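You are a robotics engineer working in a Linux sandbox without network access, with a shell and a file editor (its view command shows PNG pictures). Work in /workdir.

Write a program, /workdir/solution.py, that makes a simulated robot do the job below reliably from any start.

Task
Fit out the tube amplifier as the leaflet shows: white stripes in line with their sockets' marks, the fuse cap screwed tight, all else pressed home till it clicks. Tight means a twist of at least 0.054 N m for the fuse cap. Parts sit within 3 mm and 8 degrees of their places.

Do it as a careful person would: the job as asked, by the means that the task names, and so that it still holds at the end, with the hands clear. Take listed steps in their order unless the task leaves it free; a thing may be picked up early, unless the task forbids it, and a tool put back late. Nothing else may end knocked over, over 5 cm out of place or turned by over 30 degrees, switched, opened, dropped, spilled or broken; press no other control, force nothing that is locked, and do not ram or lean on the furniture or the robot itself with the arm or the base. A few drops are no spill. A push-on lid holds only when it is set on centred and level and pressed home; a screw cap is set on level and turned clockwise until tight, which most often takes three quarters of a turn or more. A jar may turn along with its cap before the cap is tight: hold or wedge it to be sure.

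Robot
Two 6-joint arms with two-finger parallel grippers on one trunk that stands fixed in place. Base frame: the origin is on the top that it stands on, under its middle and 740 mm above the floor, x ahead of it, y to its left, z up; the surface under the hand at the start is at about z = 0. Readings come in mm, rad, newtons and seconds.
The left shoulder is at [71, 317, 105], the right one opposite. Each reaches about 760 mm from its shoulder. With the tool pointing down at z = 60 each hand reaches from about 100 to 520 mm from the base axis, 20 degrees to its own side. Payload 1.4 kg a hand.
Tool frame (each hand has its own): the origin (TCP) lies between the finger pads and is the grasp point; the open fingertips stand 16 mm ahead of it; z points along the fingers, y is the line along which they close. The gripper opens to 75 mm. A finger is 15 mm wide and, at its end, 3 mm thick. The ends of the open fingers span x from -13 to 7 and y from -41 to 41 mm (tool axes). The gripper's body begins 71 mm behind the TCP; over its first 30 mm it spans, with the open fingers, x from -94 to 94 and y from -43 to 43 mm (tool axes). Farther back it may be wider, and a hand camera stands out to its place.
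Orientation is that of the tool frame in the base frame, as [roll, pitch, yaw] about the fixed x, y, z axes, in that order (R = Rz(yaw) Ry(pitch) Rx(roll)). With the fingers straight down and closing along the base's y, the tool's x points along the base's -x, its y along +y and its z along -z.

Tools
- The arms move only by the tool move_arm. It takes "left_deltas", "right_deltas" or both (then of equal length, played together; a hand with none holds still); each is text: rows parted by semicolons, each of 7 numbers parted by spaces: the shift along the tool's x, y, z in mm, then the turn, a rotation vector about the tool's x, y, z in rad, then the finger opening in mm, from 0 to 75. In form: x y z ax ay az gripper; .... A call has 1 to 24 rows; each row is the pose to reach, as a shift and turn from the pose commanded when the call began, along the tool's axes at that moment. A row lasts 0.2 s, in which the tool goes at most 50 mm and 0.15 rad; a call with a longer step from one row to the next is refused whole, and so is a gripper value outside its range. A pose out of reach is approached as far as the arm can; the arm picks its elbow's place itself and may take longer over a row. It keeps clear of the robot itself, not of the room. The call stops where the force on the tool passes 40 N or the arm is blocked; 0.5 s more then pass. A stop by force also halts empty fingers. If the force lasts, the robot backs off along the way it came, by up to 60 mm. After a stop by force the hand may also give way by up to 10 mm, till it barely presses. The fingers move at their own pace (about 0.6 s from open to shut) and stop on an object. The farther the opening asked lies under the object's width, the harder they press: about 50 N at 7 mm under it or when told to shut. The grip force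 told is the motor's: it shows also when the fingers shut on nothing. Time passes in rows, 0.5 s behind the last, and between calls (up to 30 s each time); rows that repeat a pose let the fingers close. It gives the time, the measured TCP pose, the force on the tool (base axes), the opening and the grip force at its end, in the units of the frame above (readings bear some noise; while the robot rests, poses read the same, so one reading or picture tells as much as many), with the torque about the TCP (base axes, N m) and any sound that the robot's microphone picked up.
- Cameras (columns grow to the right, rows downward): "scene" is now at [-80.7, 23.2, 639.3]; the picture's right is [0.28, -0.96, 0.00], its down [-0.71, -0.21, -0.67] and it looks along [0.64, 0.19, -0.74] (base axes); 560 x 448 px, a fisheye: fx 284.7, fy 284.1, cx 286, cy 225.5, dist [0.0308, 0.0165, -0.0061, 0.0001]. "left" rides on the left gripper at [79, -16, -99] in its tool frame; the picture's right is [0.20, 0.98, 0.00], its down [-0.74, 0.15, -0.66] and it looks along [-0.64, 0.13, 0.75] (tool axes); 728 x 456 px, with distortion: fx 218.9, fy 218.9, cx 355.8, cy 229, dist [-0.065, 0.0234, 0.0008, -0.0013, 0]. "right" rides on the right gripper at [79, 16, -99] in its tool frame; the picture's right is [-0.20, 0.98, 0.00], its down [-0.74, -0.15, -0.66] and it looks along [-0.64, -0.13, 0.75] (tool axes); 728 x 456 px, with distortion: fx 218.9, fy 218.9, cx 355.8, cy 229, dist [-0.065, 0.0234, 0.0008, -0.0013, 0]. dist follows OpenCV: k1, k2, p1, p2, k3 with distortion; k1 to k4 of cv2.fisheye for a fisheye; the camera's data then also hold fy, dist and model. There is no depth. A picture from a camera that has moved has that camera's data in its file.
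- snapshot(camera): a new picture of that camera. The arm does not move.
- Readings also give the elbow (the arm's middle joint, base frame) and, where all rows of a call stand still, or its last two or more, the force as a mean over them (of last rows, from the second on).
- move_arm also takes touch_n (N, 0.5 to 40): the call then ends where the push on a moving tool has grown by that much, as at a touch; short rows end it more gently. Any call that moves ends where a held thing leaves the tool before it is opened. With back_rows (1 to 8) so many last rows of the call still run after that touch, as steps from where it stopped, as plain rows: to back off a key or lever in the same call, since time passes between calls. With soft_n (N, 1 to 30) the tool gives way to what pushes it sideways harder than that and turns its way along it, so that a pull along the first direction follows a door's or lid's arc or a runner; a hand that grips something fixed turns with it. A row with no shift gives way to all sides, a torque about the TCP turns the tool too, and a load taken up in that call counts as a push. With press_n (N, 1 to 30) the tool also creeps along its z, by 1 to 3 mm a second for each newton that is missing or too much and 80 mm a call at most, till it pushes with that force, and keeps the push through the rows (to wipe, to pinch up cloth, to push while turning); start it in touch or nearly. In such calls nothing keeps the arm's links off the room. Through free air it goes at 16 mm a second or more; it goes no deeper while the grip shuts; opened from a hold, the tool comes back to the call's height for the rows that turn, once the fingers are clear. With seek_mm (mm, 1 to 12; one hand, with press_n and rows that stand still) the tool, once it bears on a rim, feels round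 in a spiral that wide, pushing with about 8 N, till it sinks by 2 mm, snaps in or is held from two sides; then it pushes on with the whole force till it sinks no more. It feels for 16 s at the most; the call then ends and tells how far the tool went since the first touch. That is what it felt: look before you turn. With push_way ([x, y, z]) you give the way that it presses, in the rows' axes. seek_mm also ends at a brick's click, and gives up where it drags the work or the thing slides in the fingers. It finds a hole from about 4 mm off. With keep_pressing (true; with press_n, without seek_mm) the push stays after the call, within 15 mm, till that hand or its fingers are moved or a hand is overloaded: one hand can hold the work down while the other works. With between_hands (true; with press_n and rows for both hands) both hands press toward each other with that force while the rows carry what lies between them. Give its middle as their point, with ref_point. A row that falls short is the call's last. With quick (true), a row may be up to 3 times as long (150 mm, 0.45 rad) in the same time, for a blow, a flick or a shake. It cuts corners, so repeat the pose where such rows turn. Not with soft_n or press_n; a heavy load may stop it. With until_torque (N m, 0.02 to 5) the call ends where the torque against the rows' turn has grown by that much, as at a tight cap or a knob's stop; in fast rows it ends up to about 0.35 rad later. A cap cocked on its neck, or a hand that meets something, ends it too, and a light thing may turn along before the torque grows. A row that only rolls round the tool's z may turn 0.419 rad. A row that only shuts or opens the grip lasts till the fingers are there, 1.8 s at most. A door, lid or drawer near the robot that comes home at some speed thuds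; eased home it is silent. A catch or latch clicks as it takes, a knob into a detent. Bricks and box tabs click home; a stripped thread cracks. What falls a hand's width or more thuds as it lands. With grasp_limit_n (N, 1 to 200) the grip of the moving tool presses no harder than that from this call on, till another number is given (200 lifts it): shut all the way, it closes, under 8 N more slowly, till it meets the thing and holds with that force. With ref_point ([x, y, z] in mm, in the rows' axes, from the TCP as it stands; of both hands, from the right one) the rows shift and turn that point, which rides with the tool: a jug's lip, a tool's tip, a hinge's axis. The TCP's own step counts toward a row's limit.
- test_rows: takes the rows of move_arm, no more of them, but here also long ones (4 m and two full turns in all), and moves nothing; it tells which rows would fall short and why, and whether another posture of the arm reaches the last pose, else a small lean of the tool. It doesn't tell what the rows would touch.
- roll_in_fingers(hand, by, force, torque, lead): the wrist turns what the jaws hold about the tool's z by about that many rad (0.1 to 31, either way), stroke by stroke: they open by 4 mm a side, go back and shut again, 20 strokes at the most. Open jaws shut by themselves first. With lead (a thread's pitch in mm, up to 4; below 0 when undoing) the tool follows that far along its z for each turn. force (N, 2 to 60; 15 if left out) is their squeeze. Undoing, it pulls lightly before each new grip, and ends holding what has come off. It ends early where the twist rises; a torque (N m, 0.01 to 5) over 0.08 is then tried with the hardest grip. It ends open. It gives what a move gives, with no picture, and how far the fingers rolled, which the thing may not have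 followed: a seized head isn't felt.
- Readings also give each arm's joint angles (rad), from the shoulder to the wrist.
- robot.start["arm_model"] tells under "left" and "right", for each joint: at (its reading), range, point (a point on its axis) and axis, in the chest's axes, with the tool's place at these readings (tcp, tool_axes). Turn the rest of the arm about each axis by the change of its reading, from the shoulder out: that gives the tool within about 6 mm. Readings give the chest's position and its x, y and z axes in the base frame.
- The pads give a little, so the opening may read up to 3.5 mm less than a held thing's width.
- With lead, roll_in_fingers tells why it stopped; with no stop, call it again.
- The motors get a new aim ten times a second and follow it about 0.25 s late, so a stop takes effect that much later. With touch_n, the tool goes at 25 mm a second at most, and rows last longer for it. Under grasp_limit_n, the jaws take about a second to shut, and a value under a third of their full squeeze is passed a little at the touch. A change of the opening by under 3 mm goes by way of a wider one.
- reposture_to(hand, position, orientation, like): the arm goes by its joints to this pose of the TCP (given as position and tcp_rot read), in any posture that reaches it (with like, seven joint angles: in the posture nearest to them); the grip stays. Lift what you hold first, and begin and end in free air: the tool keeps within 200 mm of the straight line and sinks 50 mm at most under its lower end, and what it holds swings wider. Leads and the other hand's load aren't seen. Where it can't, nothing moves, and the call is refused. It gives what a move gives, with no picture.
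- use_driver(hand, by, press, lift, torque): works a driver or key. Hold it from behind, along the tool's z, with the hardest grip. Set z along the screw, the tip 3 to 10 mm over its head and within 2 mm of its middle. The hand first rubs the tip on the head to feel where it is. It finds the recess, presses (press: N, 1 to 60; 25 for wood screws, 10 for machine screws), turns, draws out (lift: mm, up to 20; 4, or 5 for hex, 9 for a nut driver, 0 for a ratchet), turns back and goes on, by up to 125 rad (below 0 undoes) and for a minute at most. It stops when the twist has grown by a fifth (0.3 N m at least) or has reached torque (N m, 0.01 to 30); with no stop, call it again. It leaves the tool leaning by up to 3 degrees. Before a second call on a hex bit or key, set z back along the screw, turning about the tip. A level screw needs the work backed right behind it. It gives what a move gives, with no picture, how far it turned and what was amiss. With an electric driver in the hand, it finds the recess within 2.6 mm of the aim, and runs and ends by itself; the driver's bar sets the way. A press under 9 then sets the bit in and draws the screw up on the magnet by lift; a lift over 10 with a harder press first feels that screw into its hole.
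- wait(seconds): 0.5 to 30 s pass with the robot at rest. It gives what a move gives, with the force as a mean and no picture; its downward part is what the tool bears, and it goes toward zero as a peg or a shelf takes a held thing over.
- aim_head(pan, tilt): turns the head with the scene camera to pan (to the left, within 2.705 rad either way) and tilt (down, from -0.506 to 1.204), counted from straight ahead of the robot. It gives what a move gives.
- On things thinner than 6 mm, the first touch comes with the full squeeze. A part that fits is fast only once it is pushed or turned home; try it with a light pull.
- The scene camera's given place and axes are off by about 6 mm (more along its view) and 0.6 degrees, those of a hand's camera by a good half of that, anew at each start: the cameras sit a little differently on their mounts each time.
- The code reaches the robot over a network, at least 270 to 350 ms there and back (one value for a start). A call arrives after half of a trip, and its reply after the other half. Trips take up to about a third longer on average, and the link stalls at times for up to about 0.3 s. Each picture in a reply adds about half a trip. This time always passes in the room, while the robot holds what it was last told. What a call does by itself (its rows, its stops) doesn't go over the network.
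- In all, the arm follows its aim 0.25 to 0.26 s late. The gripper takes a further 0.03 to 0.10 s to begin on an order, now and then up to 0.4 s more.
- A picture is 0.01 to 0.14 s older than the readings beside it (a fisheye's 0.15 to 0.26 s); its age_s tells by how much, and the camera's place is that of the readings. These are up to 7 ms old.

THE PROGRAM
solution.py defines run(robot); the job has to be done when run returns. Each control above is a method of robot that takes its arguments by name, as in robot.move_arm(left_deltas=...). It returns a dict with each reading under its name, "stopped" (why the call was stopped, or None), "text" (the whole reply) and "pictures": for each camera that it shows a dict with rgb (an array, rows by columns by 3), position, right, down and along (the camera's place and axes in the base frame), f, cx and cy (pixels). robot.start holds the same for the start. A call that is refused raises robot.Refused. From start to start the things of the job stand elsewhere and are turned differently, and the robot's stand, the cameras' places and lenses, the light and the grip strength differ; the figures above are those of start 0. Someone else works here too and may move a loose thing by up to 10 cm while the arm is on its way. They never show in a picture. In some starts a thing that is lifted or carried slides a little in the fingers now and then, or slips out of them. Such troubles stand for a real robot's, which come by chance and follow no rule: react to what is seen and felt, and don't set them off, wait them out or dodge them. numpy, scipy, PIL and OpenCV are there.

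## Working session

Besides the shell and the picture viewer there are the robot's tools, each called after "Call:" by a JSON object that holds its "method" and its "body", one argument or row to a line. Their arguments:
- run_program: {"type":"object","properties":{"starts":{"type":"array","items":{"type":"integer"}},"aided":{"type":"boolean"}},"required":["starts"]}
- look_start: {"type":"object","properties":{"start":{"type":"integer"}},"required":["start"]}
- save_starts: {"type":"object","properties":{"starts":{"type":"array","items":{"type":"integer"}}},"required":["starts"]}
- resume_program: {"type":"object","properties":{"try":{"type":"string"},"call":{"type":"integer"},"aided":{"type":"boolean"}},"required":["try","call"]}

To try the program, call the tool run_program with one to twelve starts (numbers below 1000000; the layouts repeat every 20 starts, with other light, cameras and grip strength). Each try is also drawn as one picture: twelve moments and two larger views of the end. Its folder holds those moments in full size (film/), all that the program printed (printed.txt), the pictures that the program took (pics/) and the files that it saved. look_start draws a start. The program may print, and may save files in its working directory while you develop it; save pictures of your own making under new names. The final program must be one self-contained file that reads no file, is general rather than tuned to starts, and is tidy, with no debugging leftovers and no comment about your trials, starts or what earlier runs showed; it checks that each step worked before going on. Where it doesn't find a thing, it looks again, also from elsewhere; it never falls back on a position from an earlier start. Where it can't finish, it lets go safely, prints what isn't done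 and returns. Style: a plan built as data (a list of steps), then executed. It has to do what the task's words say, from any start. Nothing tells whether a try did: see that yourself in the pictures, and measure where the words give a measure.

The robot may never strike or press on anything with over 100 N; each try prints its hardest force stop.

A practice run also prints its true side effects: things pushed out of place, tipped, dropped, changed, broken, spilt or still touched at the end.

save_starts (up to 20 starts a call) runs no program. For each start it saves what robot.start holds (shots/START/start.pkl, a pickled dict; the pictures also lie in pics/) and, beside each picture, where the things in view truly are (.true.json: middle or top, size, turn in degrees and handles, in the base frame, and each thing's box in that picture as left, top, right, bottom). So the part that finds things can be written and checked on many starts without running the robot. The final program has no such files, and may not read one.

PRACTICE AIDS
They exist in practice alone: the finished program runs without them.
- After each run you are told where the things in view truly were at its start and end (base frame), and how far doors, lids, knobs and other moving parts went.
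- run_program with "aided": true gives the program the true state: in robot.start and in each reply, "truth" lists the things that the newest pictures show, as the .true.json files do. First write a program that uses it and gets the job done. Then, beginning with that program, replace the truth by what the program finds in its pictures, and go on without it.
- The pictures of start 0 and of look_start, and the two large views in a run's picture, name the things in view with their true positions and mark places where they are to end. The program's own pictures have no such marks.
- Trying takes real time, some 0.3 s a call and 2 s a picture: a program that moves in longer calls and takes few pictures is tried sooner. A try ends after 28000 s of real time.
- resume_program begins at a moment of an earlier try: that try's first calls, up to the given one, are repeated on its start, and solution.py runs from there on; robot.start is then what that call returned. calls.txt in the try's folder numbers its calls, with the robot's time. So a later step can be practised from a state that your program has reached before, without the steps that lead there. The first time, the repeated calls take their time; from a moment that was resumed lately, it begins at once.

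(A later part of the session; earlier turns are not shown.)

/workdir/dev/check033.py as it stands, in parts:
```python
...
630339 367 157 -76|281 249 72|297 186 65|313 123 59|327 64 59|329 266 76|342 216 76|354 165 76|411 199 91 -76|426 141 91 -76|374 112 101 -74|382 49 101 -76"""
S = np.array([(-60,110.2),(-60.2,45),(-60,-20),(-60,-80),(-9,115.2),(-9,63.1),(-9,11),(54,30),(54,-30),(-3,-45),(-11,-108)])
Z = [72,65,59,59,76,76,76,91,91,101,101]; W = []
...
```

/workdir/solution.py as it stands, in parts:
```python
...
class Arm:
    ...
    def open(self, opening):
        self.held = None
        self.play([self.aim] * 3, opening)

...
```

Call:
{"method": "run_program", "body": {
  "starts": [845200,845223,845245,845266,845288,845309,845330,845351,845374,845396,845418,845439]
}}

```text
start 845200: the program ran to its end; ended at 995 s after 476 calls; force stops 0; side effects: none; picture: runs/034_start845200/film.png
truly, at the start (base frame, mm): amplifier chassis middle [326.0, 152.0, 54.0], turned -90.0 degrees; glass fuse middle [273.0, 583.0, 24.0], turned -93.0 degrees; pilot bulb middle [267.0, 463.0, 22.0], turned -93.0 degrees; fuse cap middle [270.0, 523.0, 20.0], turned -93.0 degrees; pilot dome middle [263.0, 403.0, 27.0], turned -93.0 degrees; round control knob middle [274.0, -190.0, 18.0], turned -98.0 degrees; round control knob middle [262.0, -269.0, 18.0], turned -98.0 degrees; small tube middle [342.0, 559.0, 38.0], turned -93.0 degrees; small tube middle [338.0, 489.0, 38.0], turned -93.0 degrees; small tube middle [334.0, 419.0, 38.0], turned -93.0 degrees; tube shield middle [412.0, 555.0, 38.0], turned -93.0 degrees; tube shield middle [408.0, 485.0, 38.0], turned -93.0 degrees; tube shield middle [404.0, 415.0, 38.0], turned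 -93.0 degrees; rectifier tube middle [365.0, -157.0, 54.0], turned -63.0 degrees; can capacitor middle [356.0, -217.0, 54.0], turned -148.0 degrees; output tube middle [348.0, -271.0, 64.0], turned -123.0 degrees
truly, at the end (base frame, mm): amplifier chassis middle [326.0, 152.0, 54.0], turned -90.0 degrees; fuse cap middle [265.0, 262.0, 72.0], turned -66.0 degrees; pilot dome middle [265.0, 197.0, 65.0], turned -140.0 degrees; round control knob middle [265.0, 132.0, 59.0], turned -40.0 degrees; round control knob middle [264.0, 72.0, 59.0], turned -111.0 degrees; tube shield middle [316.0, 267.0, 76.0], turned -140.0 degrees; tube shield middle [316.0, 215.0, 76.0], turned -170.0 degrees; tube shield middle [316.0, 163.0, 76.0], turned -141.0 degrees; rectifier tube middle [379.0, 182.0, 91.0], turned -91.0 degrees; can capacitor middle [379.0, 122.0, 91.0], turned -91.0 degrees; output tube middle [322.0, 107.0, 101.0], turned -88.0 degrees; output tube middle [313.0, 44.0, 101.0], turned -91.0 degrees; amplifier parts board middle [368.0, 487.0, 10.0], turned -93.0 degrees; amplifier parts board middle [352.0, -241.0, 11.0], turned -98.0 degrees; toaster browning dial middle [130.0, 832.0, 38.0], turned to 100.0 degrees (shut 0.0, open 250.0)
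truly, parts that move: toaster browning dial turns from 0 (shut) to 250 (open) degrees: 100 at the start, 100 to 100 on the way, 100 at the end
The amplifier is fitted out.

start 845223: the program ran to its end; ended at 1084 s after 499 calls; force stops 0; side effects: none; picture: runs/034_start845223/film.png
truly, at the start (base frame, mm): amplifier chassis middle [374.0, 175.0, 54.0], turned -77.0 degrees; glass fuse middle [269.0, 581.0, 24.0], turned -92.0 degrees; fuse cap middle [267.0, 521.0, 20.0], turned -92.0 degrees; pilot dome middle [263.0, 401.0, 27.0], turned -92.0 degrees; round control knob middle [269.0, -191.0, 18.0], turned -89.0 degrees; round control knob middle [270.0, -271.0, 18.0], turned -89.0 degrees; small tube middle [338.0, 559.0, 38.0], turned -92.0 degrees; small tube middle [336.0, 489.0, 38.0], turned -92.0 degrees; small tube middle [334.0, 419.0, 38.0], turned -92.0 degrees; tube shield middle [408.0, 557.0, 38.0], turned -92.0 degrees; tube shield middle [406.0, 487.0, 38.0], turned -92.0 degrees; tube shield middle [404.0, 417.0, 38.0], turned -92.0 degrees; rectifier tube middle [354.0, -145.0, 54.0], turned -54.0 degrees; can capacitor middle [354.0, -205.0, 54.0], turned -139.0 degrees; output tube middle [355.0, -260.0, 64.0], turned -114.0 degrees; output tube middle [355.0, -315.0, 64.0], turned -29.0 degrees
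truly, at the end (base frame, mm): amplifier chassis middle [374.0, 175.0, 54.0], turned -77.0 degrees; fuse cap middle [291.0, 269.0, 72.0], turned -67.0 degrees; pilot dome middle [305.0, 205.0, 65.0], turned -128.0 degrees; round control knob middle [319.0, 142.0, 59.0], turned -38.0 degrees; round control knob middle [332.0, 83.0, 59.0], turned -117.0 degrees; tube shield middle [339.0, 285.0, 76.0], turned -167.0 degrees; tube shield middle [351.0, 234.0, 76.0], turned -178.0 degrees; tube shield middle [362.0, 183.0, 76.0], turned -128.0 degrees; rectifier tube middle [419.0, 215.0, 91.0], turned -78.0 degrees; can capacitor middle [433.0, 157.0, 91.0], turned -78.0 degrees; output tube middle [380.0, 130.0, 101.0], turned -77.0 degrees; output tube middle [386.0, 67.0, 101.0], turned -78.0 degrees; amplifier parts board middle [366.0, 488.0, 10.0], turned -92.0 degrees; amplifier parts board middle [355.0, -230.0, 11.0], turned -89.0 degrees; toaster browning dial middle [130.0, 832.0, 38.0], turned to 100.0 degrees (shut 0.0, open 250.0); toaster cancel button middle [70.0, 835.0, 38.0], slid to -0.0 (shut 0.0, open 2.0)
truly, parts that move: toaster browning dial turns from 0 (shut) to 250 (open) degrees: 100 at the start, 100 to 100 on the way, 100 at the end; toaster cancel button slides from 0 (shut) to 2 (open) mm: -0 at the start, -0 to -0 on the way, -0 at the end
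The amplifier is fitted out.

start 845245: the program ran to its end; ended at 1138 s after 520 calls; force stops 0; side effects: none; picture: runs/034_start845245/film.png
truly, at the start (base frame, mm): amplifier chassis middle [361.0, 188.0, 54.0], turned -91.0 degrees; glass fuse middle [252.0, 577.0, 24.0], turned -86.0 degrees; pilot bulb middle [260.0, 457.0, 22.0], turned -86.0 degrees; fuse cap middle [256.0, 517.0, 20.0], turned -86.0 degrees; pilot dome middle [265.0, 397.0, 27.0], turned -86.0 degrees; round control knob middle [258.0, -189.0, 18.0], turned -93.0 degrees; round control knob middle [255.0, -269.0, 18.0], turned -93.0 degrees; small tube middle [323.0, 562.0, 38.0], turned -86.0 degrees; small tube middle [328.0, 492.0, 38.0], turned -86.0 degrees; small tube middle [333.0, 422.0, 38.0], turned -86.0 degrees; tube shield middle [393.0, 567.0, 38.0], turned -86.0 degrees; tube shield middle [398.0, 497.0, 38.0], turned -86.0 degrees; tube shield middle [403.0, 427.0, 38.0], turned -86.0 degrees; rectifier tube middle [345.0, -148.0, 54.0], turned -58.0 degrees; can capacitor middle [342.0, -208.0, 54.0], turned -143.0 degrees; output tube middle [340.0, -263.0, 64.0], turned -118.0 degrees
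truly, at the end (base frame, mm): amplifier chassis middle [361.0, 188.0, 54.0], turned -91.0 degrees; fuse cap middle [302.0, 299.0, 72.0], turned -62.0 degrees; pilot dome middle [301.0, 234.0, 65.0], turned -131.0 degrees; round control knob middle [300.0, 169.0, 59.0], turned -42.0 degrees; round control knob middle [298.0, 109.0, 59.0], turned -112.0 degrees; tube shield middle [353.0, 303.0, 76.0], turned -131.0 degrees; tube shield middle [352.0, 251.0, 76.0], turned -71.0 degrees; tube shield middle [351.0, 199.0, 76.0], turned -132.0 degrees; rectifier tube middle [415.0, 217.0, 91.0], turned -92.0 degrees; can capacitor middle [414.0, 156.0, 92.0], turned -92.0 degrees; output tube middle [356.0, 143.0, 101.0], turned -91.0 degrees; output tube middle [347.0, 80.0, 101.0], turned -92.0 degrees; amplifier parts board middle [358.0, 494.0, 10.0], turned -86.0 degrees; amplifier parts board middle [341.0, -233.0, 11.0], turned -93.0 degrees; toaster browning dial middle [130.0, 832.0, 38.0], turned to 100.0 degrees (shut 0.0, open 250.0)
truly, parts that move: toaster browning dial turns from 0 (shut) to 250 (open) degrees: 100 at the start, 100 to 100 on the way, 100 at the end
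The amplifier is fitted out.

start 845266: the program ran to its end; ended at 1074 s after 503 calls; force stops 0; side effects: none; picture: runs/034_start845266/film.png
truly, at the start (base frame, mm): amplifier chassis middle [353.0, 154.0, 54.0], turned -96.0 degrees; glass fuse middle [260.0, 530.0, 24.0], turned -90.0 degrees; pilot bulb middle [260.0, 410.0, 22.0], turned -90.0 degrees; fuse cap middle [260.0, 470.0, 20.0], turned -90.0 degrees; pilot dome middle [260.0, 350.0, 27.0], turned -90.0 degrees; round control knob middle [260.0, -258.0, 18.0], turned -94.0 degrees; round control knob middle [254.0, -337.0, 18.0], turned -94.0 degrees; small tube middle [330.0, 510.0, 38.0], turned -90.0 degrees; small tube middle [330.0, 440.0, 38.0], turned -90.0 degrees; small tube middle [330.0, 370.0, 38.0], turned -90.0 degrees; tube shield middle [400.0, 510.0, 38.0], turned -90.0 degrees; tube shield middle [400.0, 440.0, 38.0], turned -90.0 degrees; tube shield middle [400.0, 370.0, 38.0], turned -90.0 degrees; rectifier tube middle [348.0, -219.0, 54.0], turned -59.0 degrees; can capacitor middle [344.0, -279.0, 54.0], turned -144.0 degrees; output tube middle [339.0, -334.0, 64.0], turned -119.0 degrees
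truly, at the end (base frame, mm): amplifier chassis middle [353.0, 154.0, 54.0], turned -96.0 degrees; fuse cap middle [303.0, 270.0, 72.0], turned -64.0 degrees; pilot dome middle [297.0, 205.0, 65.0], turned -126.0 degrees; round control knob middle [290.0, 140.0, 59.0], turned -26.0 degrees; round control knob middle [284.0, 81.0, 59.0], turned 54.0 degrees; tube shield middle [355.0, 270.0, 76.0], turned -126.0 degrees; tube shield middle [349.0, 218.0, 76.0], turned -176.0 degrees; tube shield middle [344.0, 166.0, 76.0], turned -106.0 degrees; rectifier tube middle [409.0, 179.0, 91.0], turned -97.0 degrees; can capacitor middle [405.0, 119.0, 91.0], turned -97.0 degrees; output tube middle [345.0, 110.0, 101.0], turned -96.0 degrees; output tube middle [330.0, 48.0, 101.0], turned -97.0 degrees; amplifier parts board middle [360.0, 440.0, 10.0], turned -90.0 degrees; amplifier parts board middle [342.0, -304.0, 11.0], turned -94.0 degrees; toaster browning dial middle [130.0, 782.0, 38.0], turned to 100.0 degrees (shut 0.0, open 250.0)
truly, parts that move: toaster browning dial turns from 0 (shut) to 250 (open) degrees: 100 at the start, 100 to 100 on the way, 100 at the end
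The amplifier is fitted out.

start 845288: the program ran to its end; ended at 1032 s after 472 calls; force stops 0; side effects: none; picture: runs/034_start845288/film.png
truly, at the start (base frame, mm): amplifier chassis middle [309.0, 158.0, 54.0], turned -92.0 degrees; glass fuse middle [217.0, 584.0, 24.0], turned -93.0 degrees; pilot bulb middle [211.0, 464.0, 22.0], turned -93.0 degrees; fuse cap middle [214.0, 524.0, 20.0], turned -93.0 degrees; pilot dome middle [208.0, 404.0, 27.0], turned -93.0 degrees; round control knob middle [213.0, -171.0, 18.0], turned -96.0 degrees; round control knob middle [205.0, -251.0, 18.0], turned -96.0 degrees; small tube middle [286.0, 560.0, 38.0], turned -93.0 degrees; small tube middle [282.0, 490.0, 38.0], turned -93.0 degrees; small tube middle [279.0, 421.0, 38.0], turned -93.0 degrees; tube shield middle [356.0, 557.0, 38.0], turned -93.0 degrees; tube shield middle [352.0, 487.0, 38.0], turned -93.0 degrees; tube shield middle [349.0, 417.0, 38.0], turned -93.0 degrees; rectifier tube middle [302.0, -135.0, 54.0], turned -61.0 degrees; can capacitor middle [296.0, -194.0, 54.0], turned -146.0 degrees; output tube middle [291.0, -249.0, 64.0], turned -121.0 degrees
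truly, at the end (base frame, mm): amplifier chassis middle [309.0, 158.0, 54.0], turned -92.0 degrees; fuse cap middle [252.0, 270.0, 72.0], turned -67.0 degrees; pilot dome middle [249.0, 205.0, 65.0], turned -146.0 degrees; round control knob middle [247.0, 140.0, 59.0], turned -42.0 degrees; round control knob middle [245.0, 80.0, 59.0], turned -101.0 degrees; tube shield middle [303.0, 274.0, 76.0], turned -130.0 degrees; tube shield middle [301.0, 222.0, 76.0], turned 169.0 degrees; tube shield middle [299.0, 170.0, 76.0], turned -152.0 degrees; rectifier tube middle [363.0, 187.0, 91.0], turned -92.0 degrees; can capacitor middle [362.0, 127.0, 91.0], turned -92.0 degrees; output tube middle [304.0, 114.0, 101.0], turned -91.0 degrees; output tube middle [293.0, 51.0, 101.0], turned -92.0 degrees; amplifier parts board middle [312.0, 489.0, 10.0], turned -93.0 degrees; amplifier parts board middle [294.0, -219.0, 11.0], turned -96.0 degrees; toaster browning dial middle [80.0, 832.0, 38.0], turned to 100.0 degrees (shut 0.0, open 250.0)
truly, parts that move: toaster browning dial turns from 0 (shut) to 250 (open) degrees: 100 at the start, 100 to 100 on the way, 100 at the end
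The amplifier is fitted out.

start 845309: the program ran to its end; ended at 1134 s after 514 calls; force stops 0; side effects: none; picture: runs/034_start845309/film.png
truly, at the start (base frame, mm): amplifier chassis middle [309.0, 174.0, 54.0], turned -107.0 degrees; glass fuse middle [208.0, 575.0, 24.0], turned -90.0 degrees; pilot bulb middle [209.0, 455.0, 22.0], turned -90.0 degrees; fuse cap middle [209.0, 515.0, 20.0], turned -90.0 degrees; pilot dome middle [210.0, 395.0, 27.0], turned -90.0 degrees; round control knob middle [226.0, -178.0, 18.0], turned -96.0 degrees; round control knob middle [217.0, -258.0, 18.0], turned -96.0 degrees; small tube middle [278.0, 556.0, 38.0], turned -90.0 degrees; small tube middle [279.0, 486.0, 38.0], turned -90.0 degrees; small tube middle [280.0, 416.0, 38.0], turned -90.0 degrees; tube shield middle [348.0, 557.0, 38.0], turned -90.0 degrees; tube shield middle [349.0, 487.0, 38.0], turned -90.0 degrees; tube shield middle [350.0, 417.0, 38.0], turned -90.0 degrees; rectifier tube middle [315.0, -142.0, 54.0], turned -61.0 degrees; can capacitor middle [309.0, -202.0, 54.0], turned -146.0 degrees; output tube middle [303.0, -257.0, 64.0], turned -121.0 degrees
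truly, at the end (base frame, mm): amplifier chassis middle [309.0, 174.0, 54.0], turned -107.0 degrees; fuse cap middle [283.0, 297.0, 72.0], turned -59.0 degrees; pilot dome middle [264.0, 235.0, 65.0], turned -177.0 degrees; round control knob middle [245.0, 172.0, 59.0], turned -37.0 degrees; round control knob middle [227.0, 115.0, 59.0], turned -97.0 degrees; tube shield middle [333.0, 286.0, 76.0], turned -147.0 degrees; tube shield middle [318.0, 237.0, 76.0], turned -87.0 degrees; tube shield middle [302.0, 187.0, 76.0], turned -138.0 degrees; rectifier tube middle [368.0, 187.0, 91.0], turned -106.0 degrees; can capacitor middle [352.0, 129.0, 91.0], turned -108.0 degrees; output tube middle [292.0, 132.0, 101.0], turned -106.0 degrees; output tube middle [265.0, 74.0, 101.0], turned -107.0 degrees; amplifier parts board middle [309.0, 486.0, 10.0], turned -89.0 degrees; amplifier parts board middle [306.0, -227.0, 11.0], turned -96.0 degrees; toaster browning dial middle [80.0, 832.0, 38.0], turned to 100.0 degrees (shut 0.0, open 250.0)
truly, parts that move: toaster browning dial turns from 0 (shut) to 250 (open) degrees: 100 at the start, 100 to 100 on the way, 100 at the end
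The amplifier is fitted out.

start 845330: the program ran to its end; ended at 1038 s after 494 calls; force stops 0; side effects: none; picture: runs/034_start845330/film.png
truly, at the start (base frame, mm): amplifier chassis middle [275.0, 168.0, 54.0], turned -105.0 degrees; glass fuse middle [210.0, 580.0, 24.0], turned -90.0 degrees; pilot bulb middle [210.0, 460.0, 22.0], turned -90.0 degrees; fuse cap middle [210.0, 520.0, 20.0], turned -90.0 degrees; pilot dome middle [210.0, 400.0, 27.0], turned -90.0 degrees; round control knob middle [214.0, -216.0, 18.0], turned -89.0 degrees; round control knob middle [215.0, -296.0, 18.0], turned -89.0 degrees; small tube middle [280.0, 560.0, 38.0], turned -90.0 degrees; small tube middle [280.0, 490.0, 38.0], turned -90.0 degrees; small tube middle [280.0, 420.0, 38.0], turned -90.0 degrees; tube shield middle [350.0, 560.0, 38.0], turned -90.0 degrees; tube shield middle [350.0, 490.0, 38.0], turned -90.0 degrees; tube shield middle [350.0, 420.0, 38.0], turned -90.0 degrees; rectifier tube middle [299.0, -170.0, 54.0], turned -54.0 degrees; can capacitor middle [299.0, -230.0, 54.0], turned -139.0 degrees; output tube middle [300.0, -285.0, 64.0], turned -114.0 degrees
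truly, at the end (base frame, mm): amplifier chassis middle [275.0, 168.0, 54.0], turned -105.0 degrees; fuse cap middle [246.0, 290.0, 72.0], turned -62.0 degrees; pilot dome middle [228.0, 227.0, 65.0], turned 175.0 degrees; round control knob middle [211.0, 165.0, 59.0], turned -45.0 degrees; round control knob middle [195.0, 107.0, 59.0], turned -95.0 degrees; tube shield middle [296.0, 281.0, 76.0], turned -145.0 degrees; tube shield middle [282.0, 231.0, 76.0], turned -135.0 degrees; tube shield middle [268.0, 181.0, 76.0], turned -126.0 degrees; rectifier tube middle [334.0, 183.0, 91.0], turned -106.0 degrees; can capacitor middle [320.0, 124.0, 91.0], turned -107.0 degrees; output tube middle [259.0, 125.0, 101.0], turned -106.0 degrees; output tube middle [235.0, 67.0, 101.0], turned -106.0 degrees; amplifier parts board middle [310.0, 490.0, 10.0], turned -90.0 degrees; amplifier parts board middle [300.0, -254.0, 11.0], turned -89.0 degrees; toaster browning dial middle [80.0, 832.0, 38.0], turned to 100.0 degrees (shut 0.0, open 250.0)
truly, parts that move: toaster browning dial turns from 0 (shut) to 250 (open) degrees: 100 at the start, 100 to 100 on the way, 100 at the end
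The amplifier is fitted out.

start 845351: the program ran to its end; ended at 1010 s after 492 calls; force stops 0; side effects: none; picture: runs/034_start845351/film.png
truly, at the start (base frame, mm): amplifier chassis middle [289.0, 183.0, 54.0], turned -95.0 degrees; glass fuse middle [208.0, 568.0, 24.0], turned -87.0 degrees; pilot bulb middle [214.0, 449.0, 22.0], turned -87.0 degrees; fuse cap middle [211.0, 509.0, 20.0], turned -87.0 degrees; pilot dome middle [217.0, 389.0, 27.0], turned -87.0 degrees; round control knob middle [219.0, -185.0, 18.0], turned -85.0 degrees; round control knob middle [226.0, -264.0, 18.0], turned -85.0 degrees; small tube middle [279.0, 552.0, 38.0], turned -87.0 degrees; small tube middle [283.0, 482.0, 38.0], turned -87.0 degrees; small tube middle [286.0, 412.0, 38.0], turned -87.0 degrees; tube shield middle [349.0, 555.0, 38.0], turned -87.0 degrees; tube shield middle [352.0, 485.0, 38.0], turned -87.0 degrees; tube shield middle [356.0, 415.0, 38.0], turned -87.0 degrees; rectifier tube middle [299.0, -132.0, 54.0], turned -50.0 degrees; can capacitor middle [305.0, -192.0, 54.0], turned -135.0 degrees; output tube middle [310.0, -246.0, 64.0], turned -110.0 degrees
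truly, at the end (base frame, mm): amplifier chassis middle [289.0, 183.0, 54.0], turned -95.0 degrees; fuse cap middle [237.0, 297.0, 72.0], turned -64.0 degrees; pilot dome middle [232.0, 233.0, 65.0], turned -145.0 degrees; round control knob middle [227.0, 168.0, 59.0], turned -45.0 degrees; round control knob middle [222.0, 108.0, 59.0], turned -104.0 degrees; tube shield middle [288.0, 298.0, 76.0], turned -134.0 degrees; tube shield middle [284.0, 246.0, 76.0], turned 176.0 degrees; tube shield middle [280.0, 195.0, 76.0], turned -155.0 degrees; rectifier tube middle [344.0, 209.0, 91.0], turned -95.0 degrees; can capacitor middle [340.0, 149.0, 91.0], turned -95.0 degrees; output tube middle [281.0, 138.0, 101.0], turned -93.0 degrees; output tube middle [268.0, 76.0, 101.0], turned -94.0 degrees; amplifier parts board middle [312.0, 483.0, 10.0], turned -87.0 degrees; amplifier parts board middle [307.0, -217.0, 11.0], turned -85.0 degrees; toaster browning dial middle [80.0, 832.0, 38.0], turned to 100.0 degrees (shut 0.0, open 250.0); toaster cancel button middle [20.0, 835.0, 38.0], slid to -0.0 (shut 0.0, open 2.0)
truly, parts that move: toaster browning dial turns from 0 (shut) to 250 (open) degrees: 100 at the start, 100 to 100 on the way, 100 at the end; toaster cancel button slides from 0 (shut) to 2 (open) mm: -0 at the start, -0 to -0 on the way, -0 at the end
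The amplifier is fitted out.

start 845374: the program ran to its end; ended at 1061 s after 505 calls; force stops 0; side effects: none; picture: runs/034_start845374/film.png
truly, at the start (base frame, mm): amplifier chassis middle [349.0, 157.0, 54.0], turned -106.0 degrees; glass fuse middle [260.0, 580.0, 24.0], turned -90.0 degrees; fuse cap middle [260.0, 520.0, 20.0], turned -90.0 degrees; pilot dome middle [260.0, 400.0, 27.0], turned -90.0 degrees; round control knob middle [260.0, -200.0, 18.0], turned -98.0 degrees; round control knob middle [248.0, -280.0, 18.0], turned -98.0 degrees; small tube middle [330.0, 560.0, 38.0], turned -90.0 degrees; small tube middle [330.0, 490.0, 38.0], turned -90.0 degrees; small tube middle [330.0, 420.0, 38.0], turned -90.0 degrees; tube shield middle [400.0, 560.0, 38.0], turned -90.0 degrees; tube shield middle [400.0, 490.0, 38.0], turned -90.0 degrees; tube shield middle [400.0, 420.0, 38.0], turned -90.0 degrees; rectifier tube middle [350.0, -168.0, 54.0], turned -63.0 degrees; can capacitor middle [342.0, -228.0, 54.0], turned -148.0 degrees; output tube middle [334.0, -282.0, 64.0], turned -123.0 degrees; output tube middle [325.0, -336.0, 64.0], turned -38.0 degrees
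truly, at the end (base frame, mm): amplifier chassis middle [349.0, 157.0, 54.0], turned -106.0 degrees; fuse cap middle [321.0, 280.0, 72.0], turned -63.0 degrees; pilot dome middle [303.0, 217.0, 65.0], turned -127.0 degrees; round control knob middle [285.0, 155.0, 59.0], turned -67.0 degrees; round control knob middle [268.0, 97.0, 59.0], turned -106.0 degrees; tube shield middle [371.0, 271.0, 76.0], turned -146.0 degrees; tube shield middle [357.0, 221.0, 76.0], turned -136.0 degrees; tube shield middle [342.0, 171.0, 76.0], turned -127.0 degrees; rectifier tube middle [408.0, 171.0, 91.0], turned -106.0 degrees; can capacitor middle [393.0, 113.0, 91.0], turned -107.0 degrees; output tube middle [333.0, 115.0, 101.0], turned -106.0 degrees; output tube middle [308.0, 57.0, 101.0], turned -107.0 degrees; amplifier parts board middle [360.0, 490.0, 10.0], turned -90.0 degrees; amplifier parts board middle [338.0, -252.0, 11.0], turned -98.0 degrees; toaster browning dial middle [130.0, 832.0, 38.0], turned to 100.0 degrees (shut 0.0, open 250.0); toaster cancel button middle [70.0, 835.0, 38.0], slid to -0.0 (shut 0.0, open 2.0)
truly, parts that move: toaster browning dial turns from 0 (shut) to 250 (open) degrees: 100 at the start, 100 to 100 on the way, 100 at the end; toaster cancel button slides from 0 (shut) to 2 (open) mm: -0 at the start, -0 to -0 on the way, -0 at the end
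The amplifier is fitted out.

start 845396: the program ran to its end; ended at 1111 s after 515 calls; force stops 0; side effects: none; picture: runs/034_start845396/film.png
truly, at the start (base frame, mm): amplifier chassis middle [348.0, 158.0, 54.0], turned -107.0 degrees; glass fuse middle [260.0, 580.0, 24.0], turned -90.0 degrees; pilot bulb middle [260.0, 460.0, 22.0], turned -90.0 degrees; fuse cap middle [260.0, 520.0, 20.0], turned -90.0 degrees; pilot dome middle [260.0, 400.0, 27.0], turned -90.0 degrees; round control knob middle [262.0, -189.0, 18.0], turned -87.0 degrees; round control knob middle [266.0, -269.0, 18.0], turned -87.0 degrees; small tube middle [330.0, 560.0, 38.0], turned -90.0 degrees; small tube middle [330.0, 490.0, 38.0], turned -90.0 degrees; small tube middle [330.0, 420.0, 38.0], turned -90.0 degrees; tube shield middle [400.0, 560.0, 38.0], turned -90.0 degrees; tube shield middle [400.0, 490.0, 38.0], turned -90.0 degrees; tube shield middle [400.0, 420.0, 38.0], turned -90.0 degrees; rectifier tube middle [344.0, -140.0, 54.0], turned -52.0 degrees; can capacitor middle [347.0, -200.0, 54.0], turned -137.0 degrees; output tube middle [350.0, -255.0, 64.0], turned -112.0 degrees
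truly, at the end (base frame, mm): amplifier chassis middle [348.0, 158.0, 54.0], turned -107.0 degrees; fuse cap middle [321.0, 281.0, 72.0], turned -71.0 degrees; pilot dome middle [302.0, 218.0, 65.0], turned -137.0 degrees; round control knob middle [283.0, 156.0, 59.0], turned -47.0 degrees; round control knob middle [266.0, 99.0, 59.0], turned -106.0 degrees; tube shield middle [371.0, 271.0, 76.0], turned -146.0 degrees; tube shield middle [356.0, 221.0, 76.0], turned -87.0 degrees; tube shield middle [341.0, 171.0, 76.0], turned -127.0 degrees; rectifier tube middle [407.0, 171.0, 91.0], turned -107.0 degrees; can capacitor middle [391.0, 114.0, 91.0], turned -107.0 degrees; output tube middle [331.0, 116.0, 101.0], turned -106.0 degrees; output tube middle [305.0, 58.0, 101.0], turned -105.0 degrees; amplifier parts board middle [360.0, 490.0, 10.0], turned -90.0 degrees; amplifier parts board middle [349.0, -225.0, 11.0], turned -87.0 degrees; toaster browning dial middle [130.0, 832.0, 38.0], turned to 100.0 degrees (shut 0.0, open 250.0); toaster cancel button middle [70.0, 835.0, 38.0], slid to -0.0 (shut 0.0, open 2.0)
truly, parts that move: toaster browning dial turns from 0 (shut) to 250 (open) degrees: 100 at the start, 100 to 100 on the way, 100 at the end; toaster cancel button slides from 0 (shut) to 2 (open) mm: -0 at the start, -0 to -0 on the way, -0 at the end
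The amplifier is fitted out.

start 845418: the program ran to its end; ended at 1107 s after 521 calls; force stops 0; side effects: none; picture: runs/034_start845418/film.png
truly, at the start (base frame, mm): amplifier chassis middle [324.0, 183.0, 54.0], turned -110.0 degrees; glass fuse middle [210.0, 580.0, 24.0], turned -90.0 degrees; pilot bulb middle [210.0, 460.0, 22.0], turned -90.0 degrees; fuse cap middle [210.0, 520.0, 20.0], turned -90.0 degrees; pilot dome middle [210.0, 400.0, 27.0], turned -90.0 degrees; round control knob middle [219.0, -173.0, 18.0], turned -98.0 degrees; round control knob middle [207.0, -252.0, 18.0], turned -98.0 degrees; small tube middle [280.0, 560.0, 38.0], turned -90.0 degrees; small tube middle [280.0, 490.0, 38.0], turned -90.0 degrees; small tube middle [280.0, 420.0, 38.0], turned -90.0 degrees; tube shield middle [350.0, 560.0, 38.0], turned -90.0 degrees; tube shield middle [350.0, 490.0, 38.0], turned -90.0 degrees; tube shield middle [350.0, 420.0, 38.0], turned -90.0 degrees; rectifier tube middle [309.0, -140.0, 54.0], turned -63.0 degrees; can capacitor middle [301.0, -199.0, 54.0], turned -148.0 degrees; output tube middle [293.0, -254.0, 64.0], turned -123.0 degrees
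truly, at the end (base frame, mm): amplifier chassis middle [324.0, 183.0, 54.0], turned -110.0 degrees; fuse cap middle [304.0, 307.0, 72.0], turned -68.0 degrees; pilot dome middle [282.0, 246.0, 65.0], turned -130.0 degrees; round control knob middle [260.0, 185.0, 59.0], turned -40.0 degrees; round control knob middle [240.0, 128.0, 59.0], turned -110.0 degrees; tube shield middle [354.0, 295.0, 76.0], turned -89.0 degrees; tube shield middle [336.0, 246.0, 76.0], turned -150.0 degrees; tube shield middle [319.0, 197.0, 76.0], turned -131.0 degrees; rectifier tube middle [384.0, 193.0, 91.0], turned -110.0 degrees; can capacitor middle [365.0, 137.0, 91.0], turned -110.0 degrees; output tube middle [305.0, 142.0, 101.0], turned -110.0 degrees; output tube middle [276.0, 85.0, 101.0], turned -110.0 degrees; amplifier parts board middle [310.0, 490.0, 10.0], turned -90.0 degrees; amplifier parts board middle [297.0, -224.0, 11.0], turned -98.0 degrees; toaster browning dial middle [80.0, 832.0, 38.0], turned to 100.0 degrees (shut 0.0, open 250.0); toaster cancel button middle [20.0, 835.0, 38.0], slid to -0.0 (shut 0.0, open 2.0)
truly, parts that move: toaster browning dial turns from 0 (shut) to 250 (open) degrees: 100 at the start, 100 to 100 on the way, 100 at the end; toaster cancel button slides from 0 (shut) to 2 (open) mm: -0 at the start, -0 to -0 on the way, -0 at the end
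The amplifier is fitted out.

start 845439: the program ran to its end; ended at 1164 s after 532 calls; force stops 0; side effects: none; picture: runs/034_start845439/film.png
truly, at the start (base frame, mm): amplifier chassis middle [367.0, 157.0, 54.0], turned -76.0 degrees; glass fuse middle [260.0, 580.0, 24.0], turned -90.0 degrees; fuse cap middle [260.0, 520.0, 20.0], turned -90.0 degrees; pilot dome middle [260.0, 400.0, 27.0], turned -90.0 degrees; round control knob middle [278.0, -183.0, 18.0], turned -90.0 degrees; round control knob middle [279.0, -263.0, 18.0], turned -90.0 degrees; small tube middle [330.0, 560.0, 38.0], turned -90.0 degrees; small tube middle [330.0, 490.0, 38.0], turned -90.0 degrees; small tube middle [330.0, 420.0, 38.0], turned -90.0 degrees; tube shield middle [400.0, 560.0, 38.0], turned -90.0 degrees; tube shield middle [400.0, 490.0, 38.0], turned -90.0 degrees; tube shield middle [400.0, 420.0, 38.0], turned -90.0 degrees; rectifier tube middle [363.0, -138.0, 54.0], turned -55.0 degrees; can capacitor middle [363.0, -198.0, 54.0], turned -140.0 degrees; output tube middle [364.0, -253.0, 64.0], turned -115.0 degrees; output tube middle [364.0, -308.0, 64.0], turned -30.0 degrees
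truly, at the end (base frame, mm): amplifier chassis middle [367.0, 157.0, 54.0], turned -76.0 degrees; fuse cap middle [281.0, 249.0, 72.0], turned -70.0 degrees; pilot dome middle [297.0, 186.0, 65.0], turned -136.0 degrees; round control knob middle [313.0, 123.0, 59.0], turned -46.0 degrees; round control knob middle [327.0, 65.0, 59.0], turned -116.0 degrees; tube shield middle [329.0, 266.0, 76.0], turned -165.0 degrees; tube shield middle [342.0, 216.0, 76.0], turned -176.0 degrees; tube shield middle [354.0, 165.0, 76.0], turned -136.0 degrees; rectifier tube middle [411.0, 199.0, 91.0], turned -76.0 degrees; can capacitor middle [427.0, 141.0, 91.0], turned -76.0 degrees; output tube middle [374.0, 112.0, 101.0], turned -75.0 degrees; output tube middle [382.0, 49.0, 101.0], turned -76.0 degrees; amplifier parts board middle [360.0, 490.0, 10.0], turned -90.0 degrees; amplifier parts board middle [364.0, -223.0, 11.0], turned -90.0 degrees; toaster browning dial middle [130.0, 832.0, 38.0], turned to 100.0 degrees (shut 0.0, open 250.0); toaster cancel button middle [70.0, 835.0, 38.0], slid to -0.0 (shut 0.0, open 2.0)
truly, parts that move: toaster browning dial turns from 0 (shut) to 250 (open) degrees: 100 at the start, 100 to 100 on the way, 100 at the end; toaster cancel button slides from 0 (shut) to 2 (open) mm: -0 at the start, -0 to -0 on the way, -0 at the end
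The amplifier is fitted out.
```

```bash
cd /workdir; python3 - <<'EOF'
import re
s = open('dev/check033.py').read()
E = '''845200 326 152 -90|265 262 72|265 197 65|265 132 59|264 72 59|316 267 76|316 215 76|316 163 76|379 182 91 -91|379 122 91 -91|322 107 101 -88|313 44 101 -91
845223 374 175 -77|291 269 72|305 205 65|319 142 59|332 83 59|339 285 76|351 234 76|362 183 76|419 215 91 -78|433 157 91 -78|380 130 101 -77|386 67 101 -78
845245 361 188 -91|302 299 72|301 234 65|300 169 59|298 109 59|353 303 76|352 251 76|351 199 76|415 217 91 -92|414 156 92 -92|356 143 101 -91|347 80 101 -92
845266 353 154 -96|303 270 72|297 205 65|290 140 59|284 81 59|355 270 76|349 218 76|344 166 76|409 179 91 -97|405 119 91 -97|345 110 101 -96|330 48 101 -97
845288 309 158 -92|252 270 72|249 205 65|247 140 59|245 80 59|303 274 76|301 222 76|299 170 76|363 187 91 -92|362 127 91 -92|304 114 101 -91|293 51 101 -92
845309 309 174 -107|283 297 72|264 235 65|245 172 59|227 115 59|333 286 76|318 237 76|302 187 76|368 187 91 -106|352 129 91 -108|292 132 101 -106|265 74 101 -107
845330 275 168 -105|246 290 72|228 227 65|211 165 59|195 107 59|296 281 76|282 231 76|268 181 76|334 183 91 -106|320 124 91 -107|259 125 101 -106|235 67 101 -106
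845351 289 183 -95|237 297 72|232 233 65|227 168 59|222 108 59|288 298 76|284 246 76|280 195 76|344 209 91 -95|340 149 91 -95|281 138 101 -93|268 76 101 -94
845374 349 157 -106|321 280 72|303 217 65|285 155 59|268 97 59|371 271 76|357 221 76|342 171 76|408 171 91 -106|393 113 91 -107|333 115 101 -106|308 57 101 -107
845396 348 158 -107|321 281 72|302 218 65|283 156 59|266 99 59|371 271 76|356 221 76|341 171 76|407 171 91 -107|391 114 91 -107|331 116 101 -106|305 58 101 -105
845418 324 183 -110|304 307 72|282 246 65|260 185 59|240 128 59|354 295 76|336 246 76|319 197 76|384 193 91 -110|365 137 91 -110|305 142 101 -110|276 85 101 -110
845439 367 157 -76|281 249 72|297 186 65|313 123 59|327 65 59|329 266 76|342 216 76|354 165 76|411 199 91 -76|427 141 91 -76|374 112 101 -75|382 49 101 -76'''
import numpy as np
exec(s[s.index('S = np.array'):])
EOF
md5sum solution.py runs/034_*/solution.py | cut -c1-32 | sort | uniq -c; cat runs/034_*/printed.txt | sort | uniq -c; cp runs/034_start845439/film/11_*.png v/last_end.png
```

```text
12 tries; worst sideways, height, stripe: [2.1 1.  2. ]
     13 8a649888251b99217c82ecdf45dd5673
     12 The amplifier is fitted out.
```

View /workdir/runs/034_start845439/film.png

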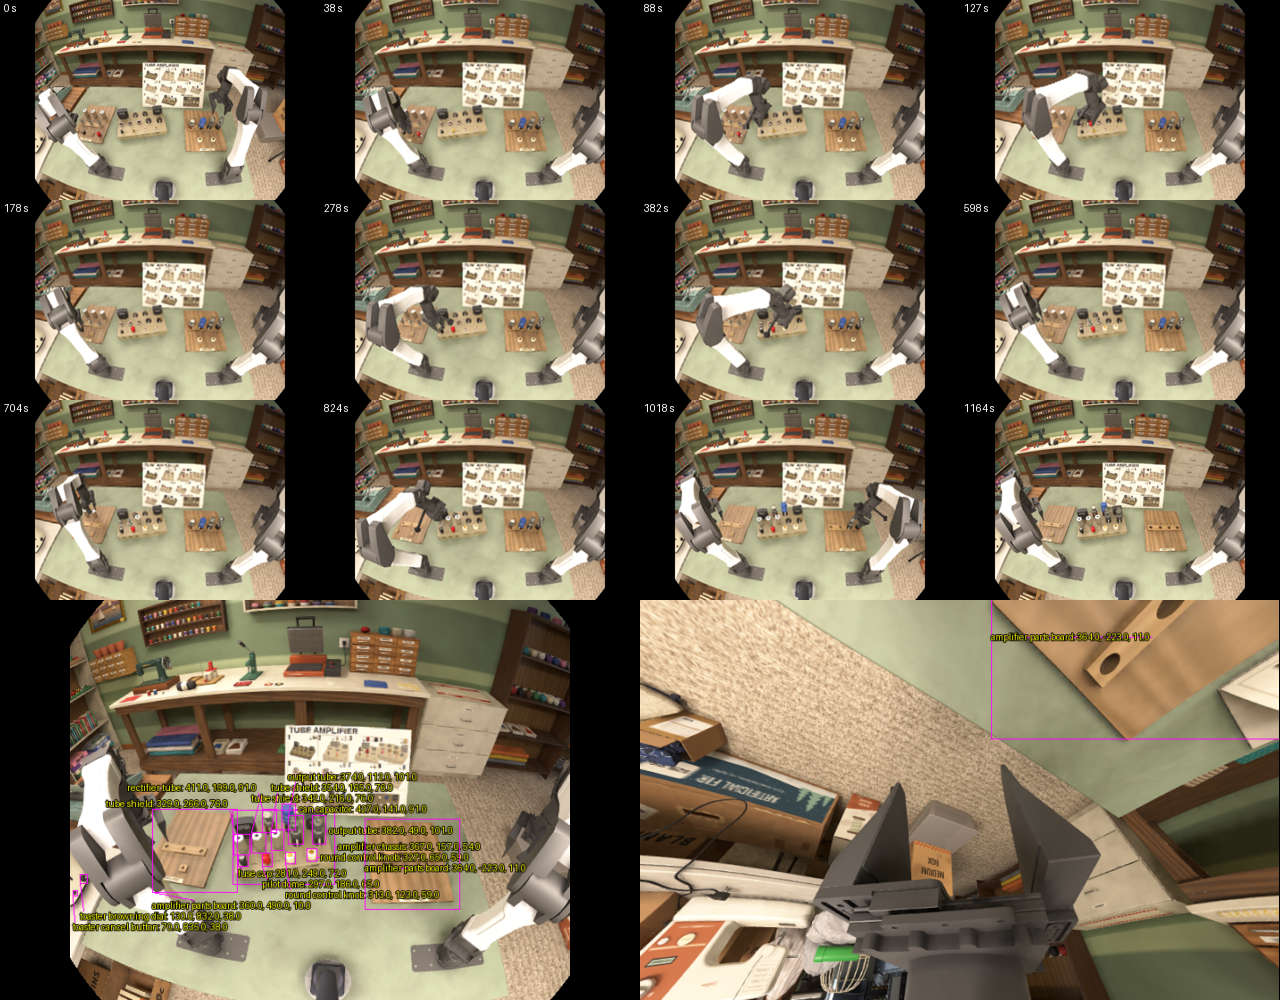

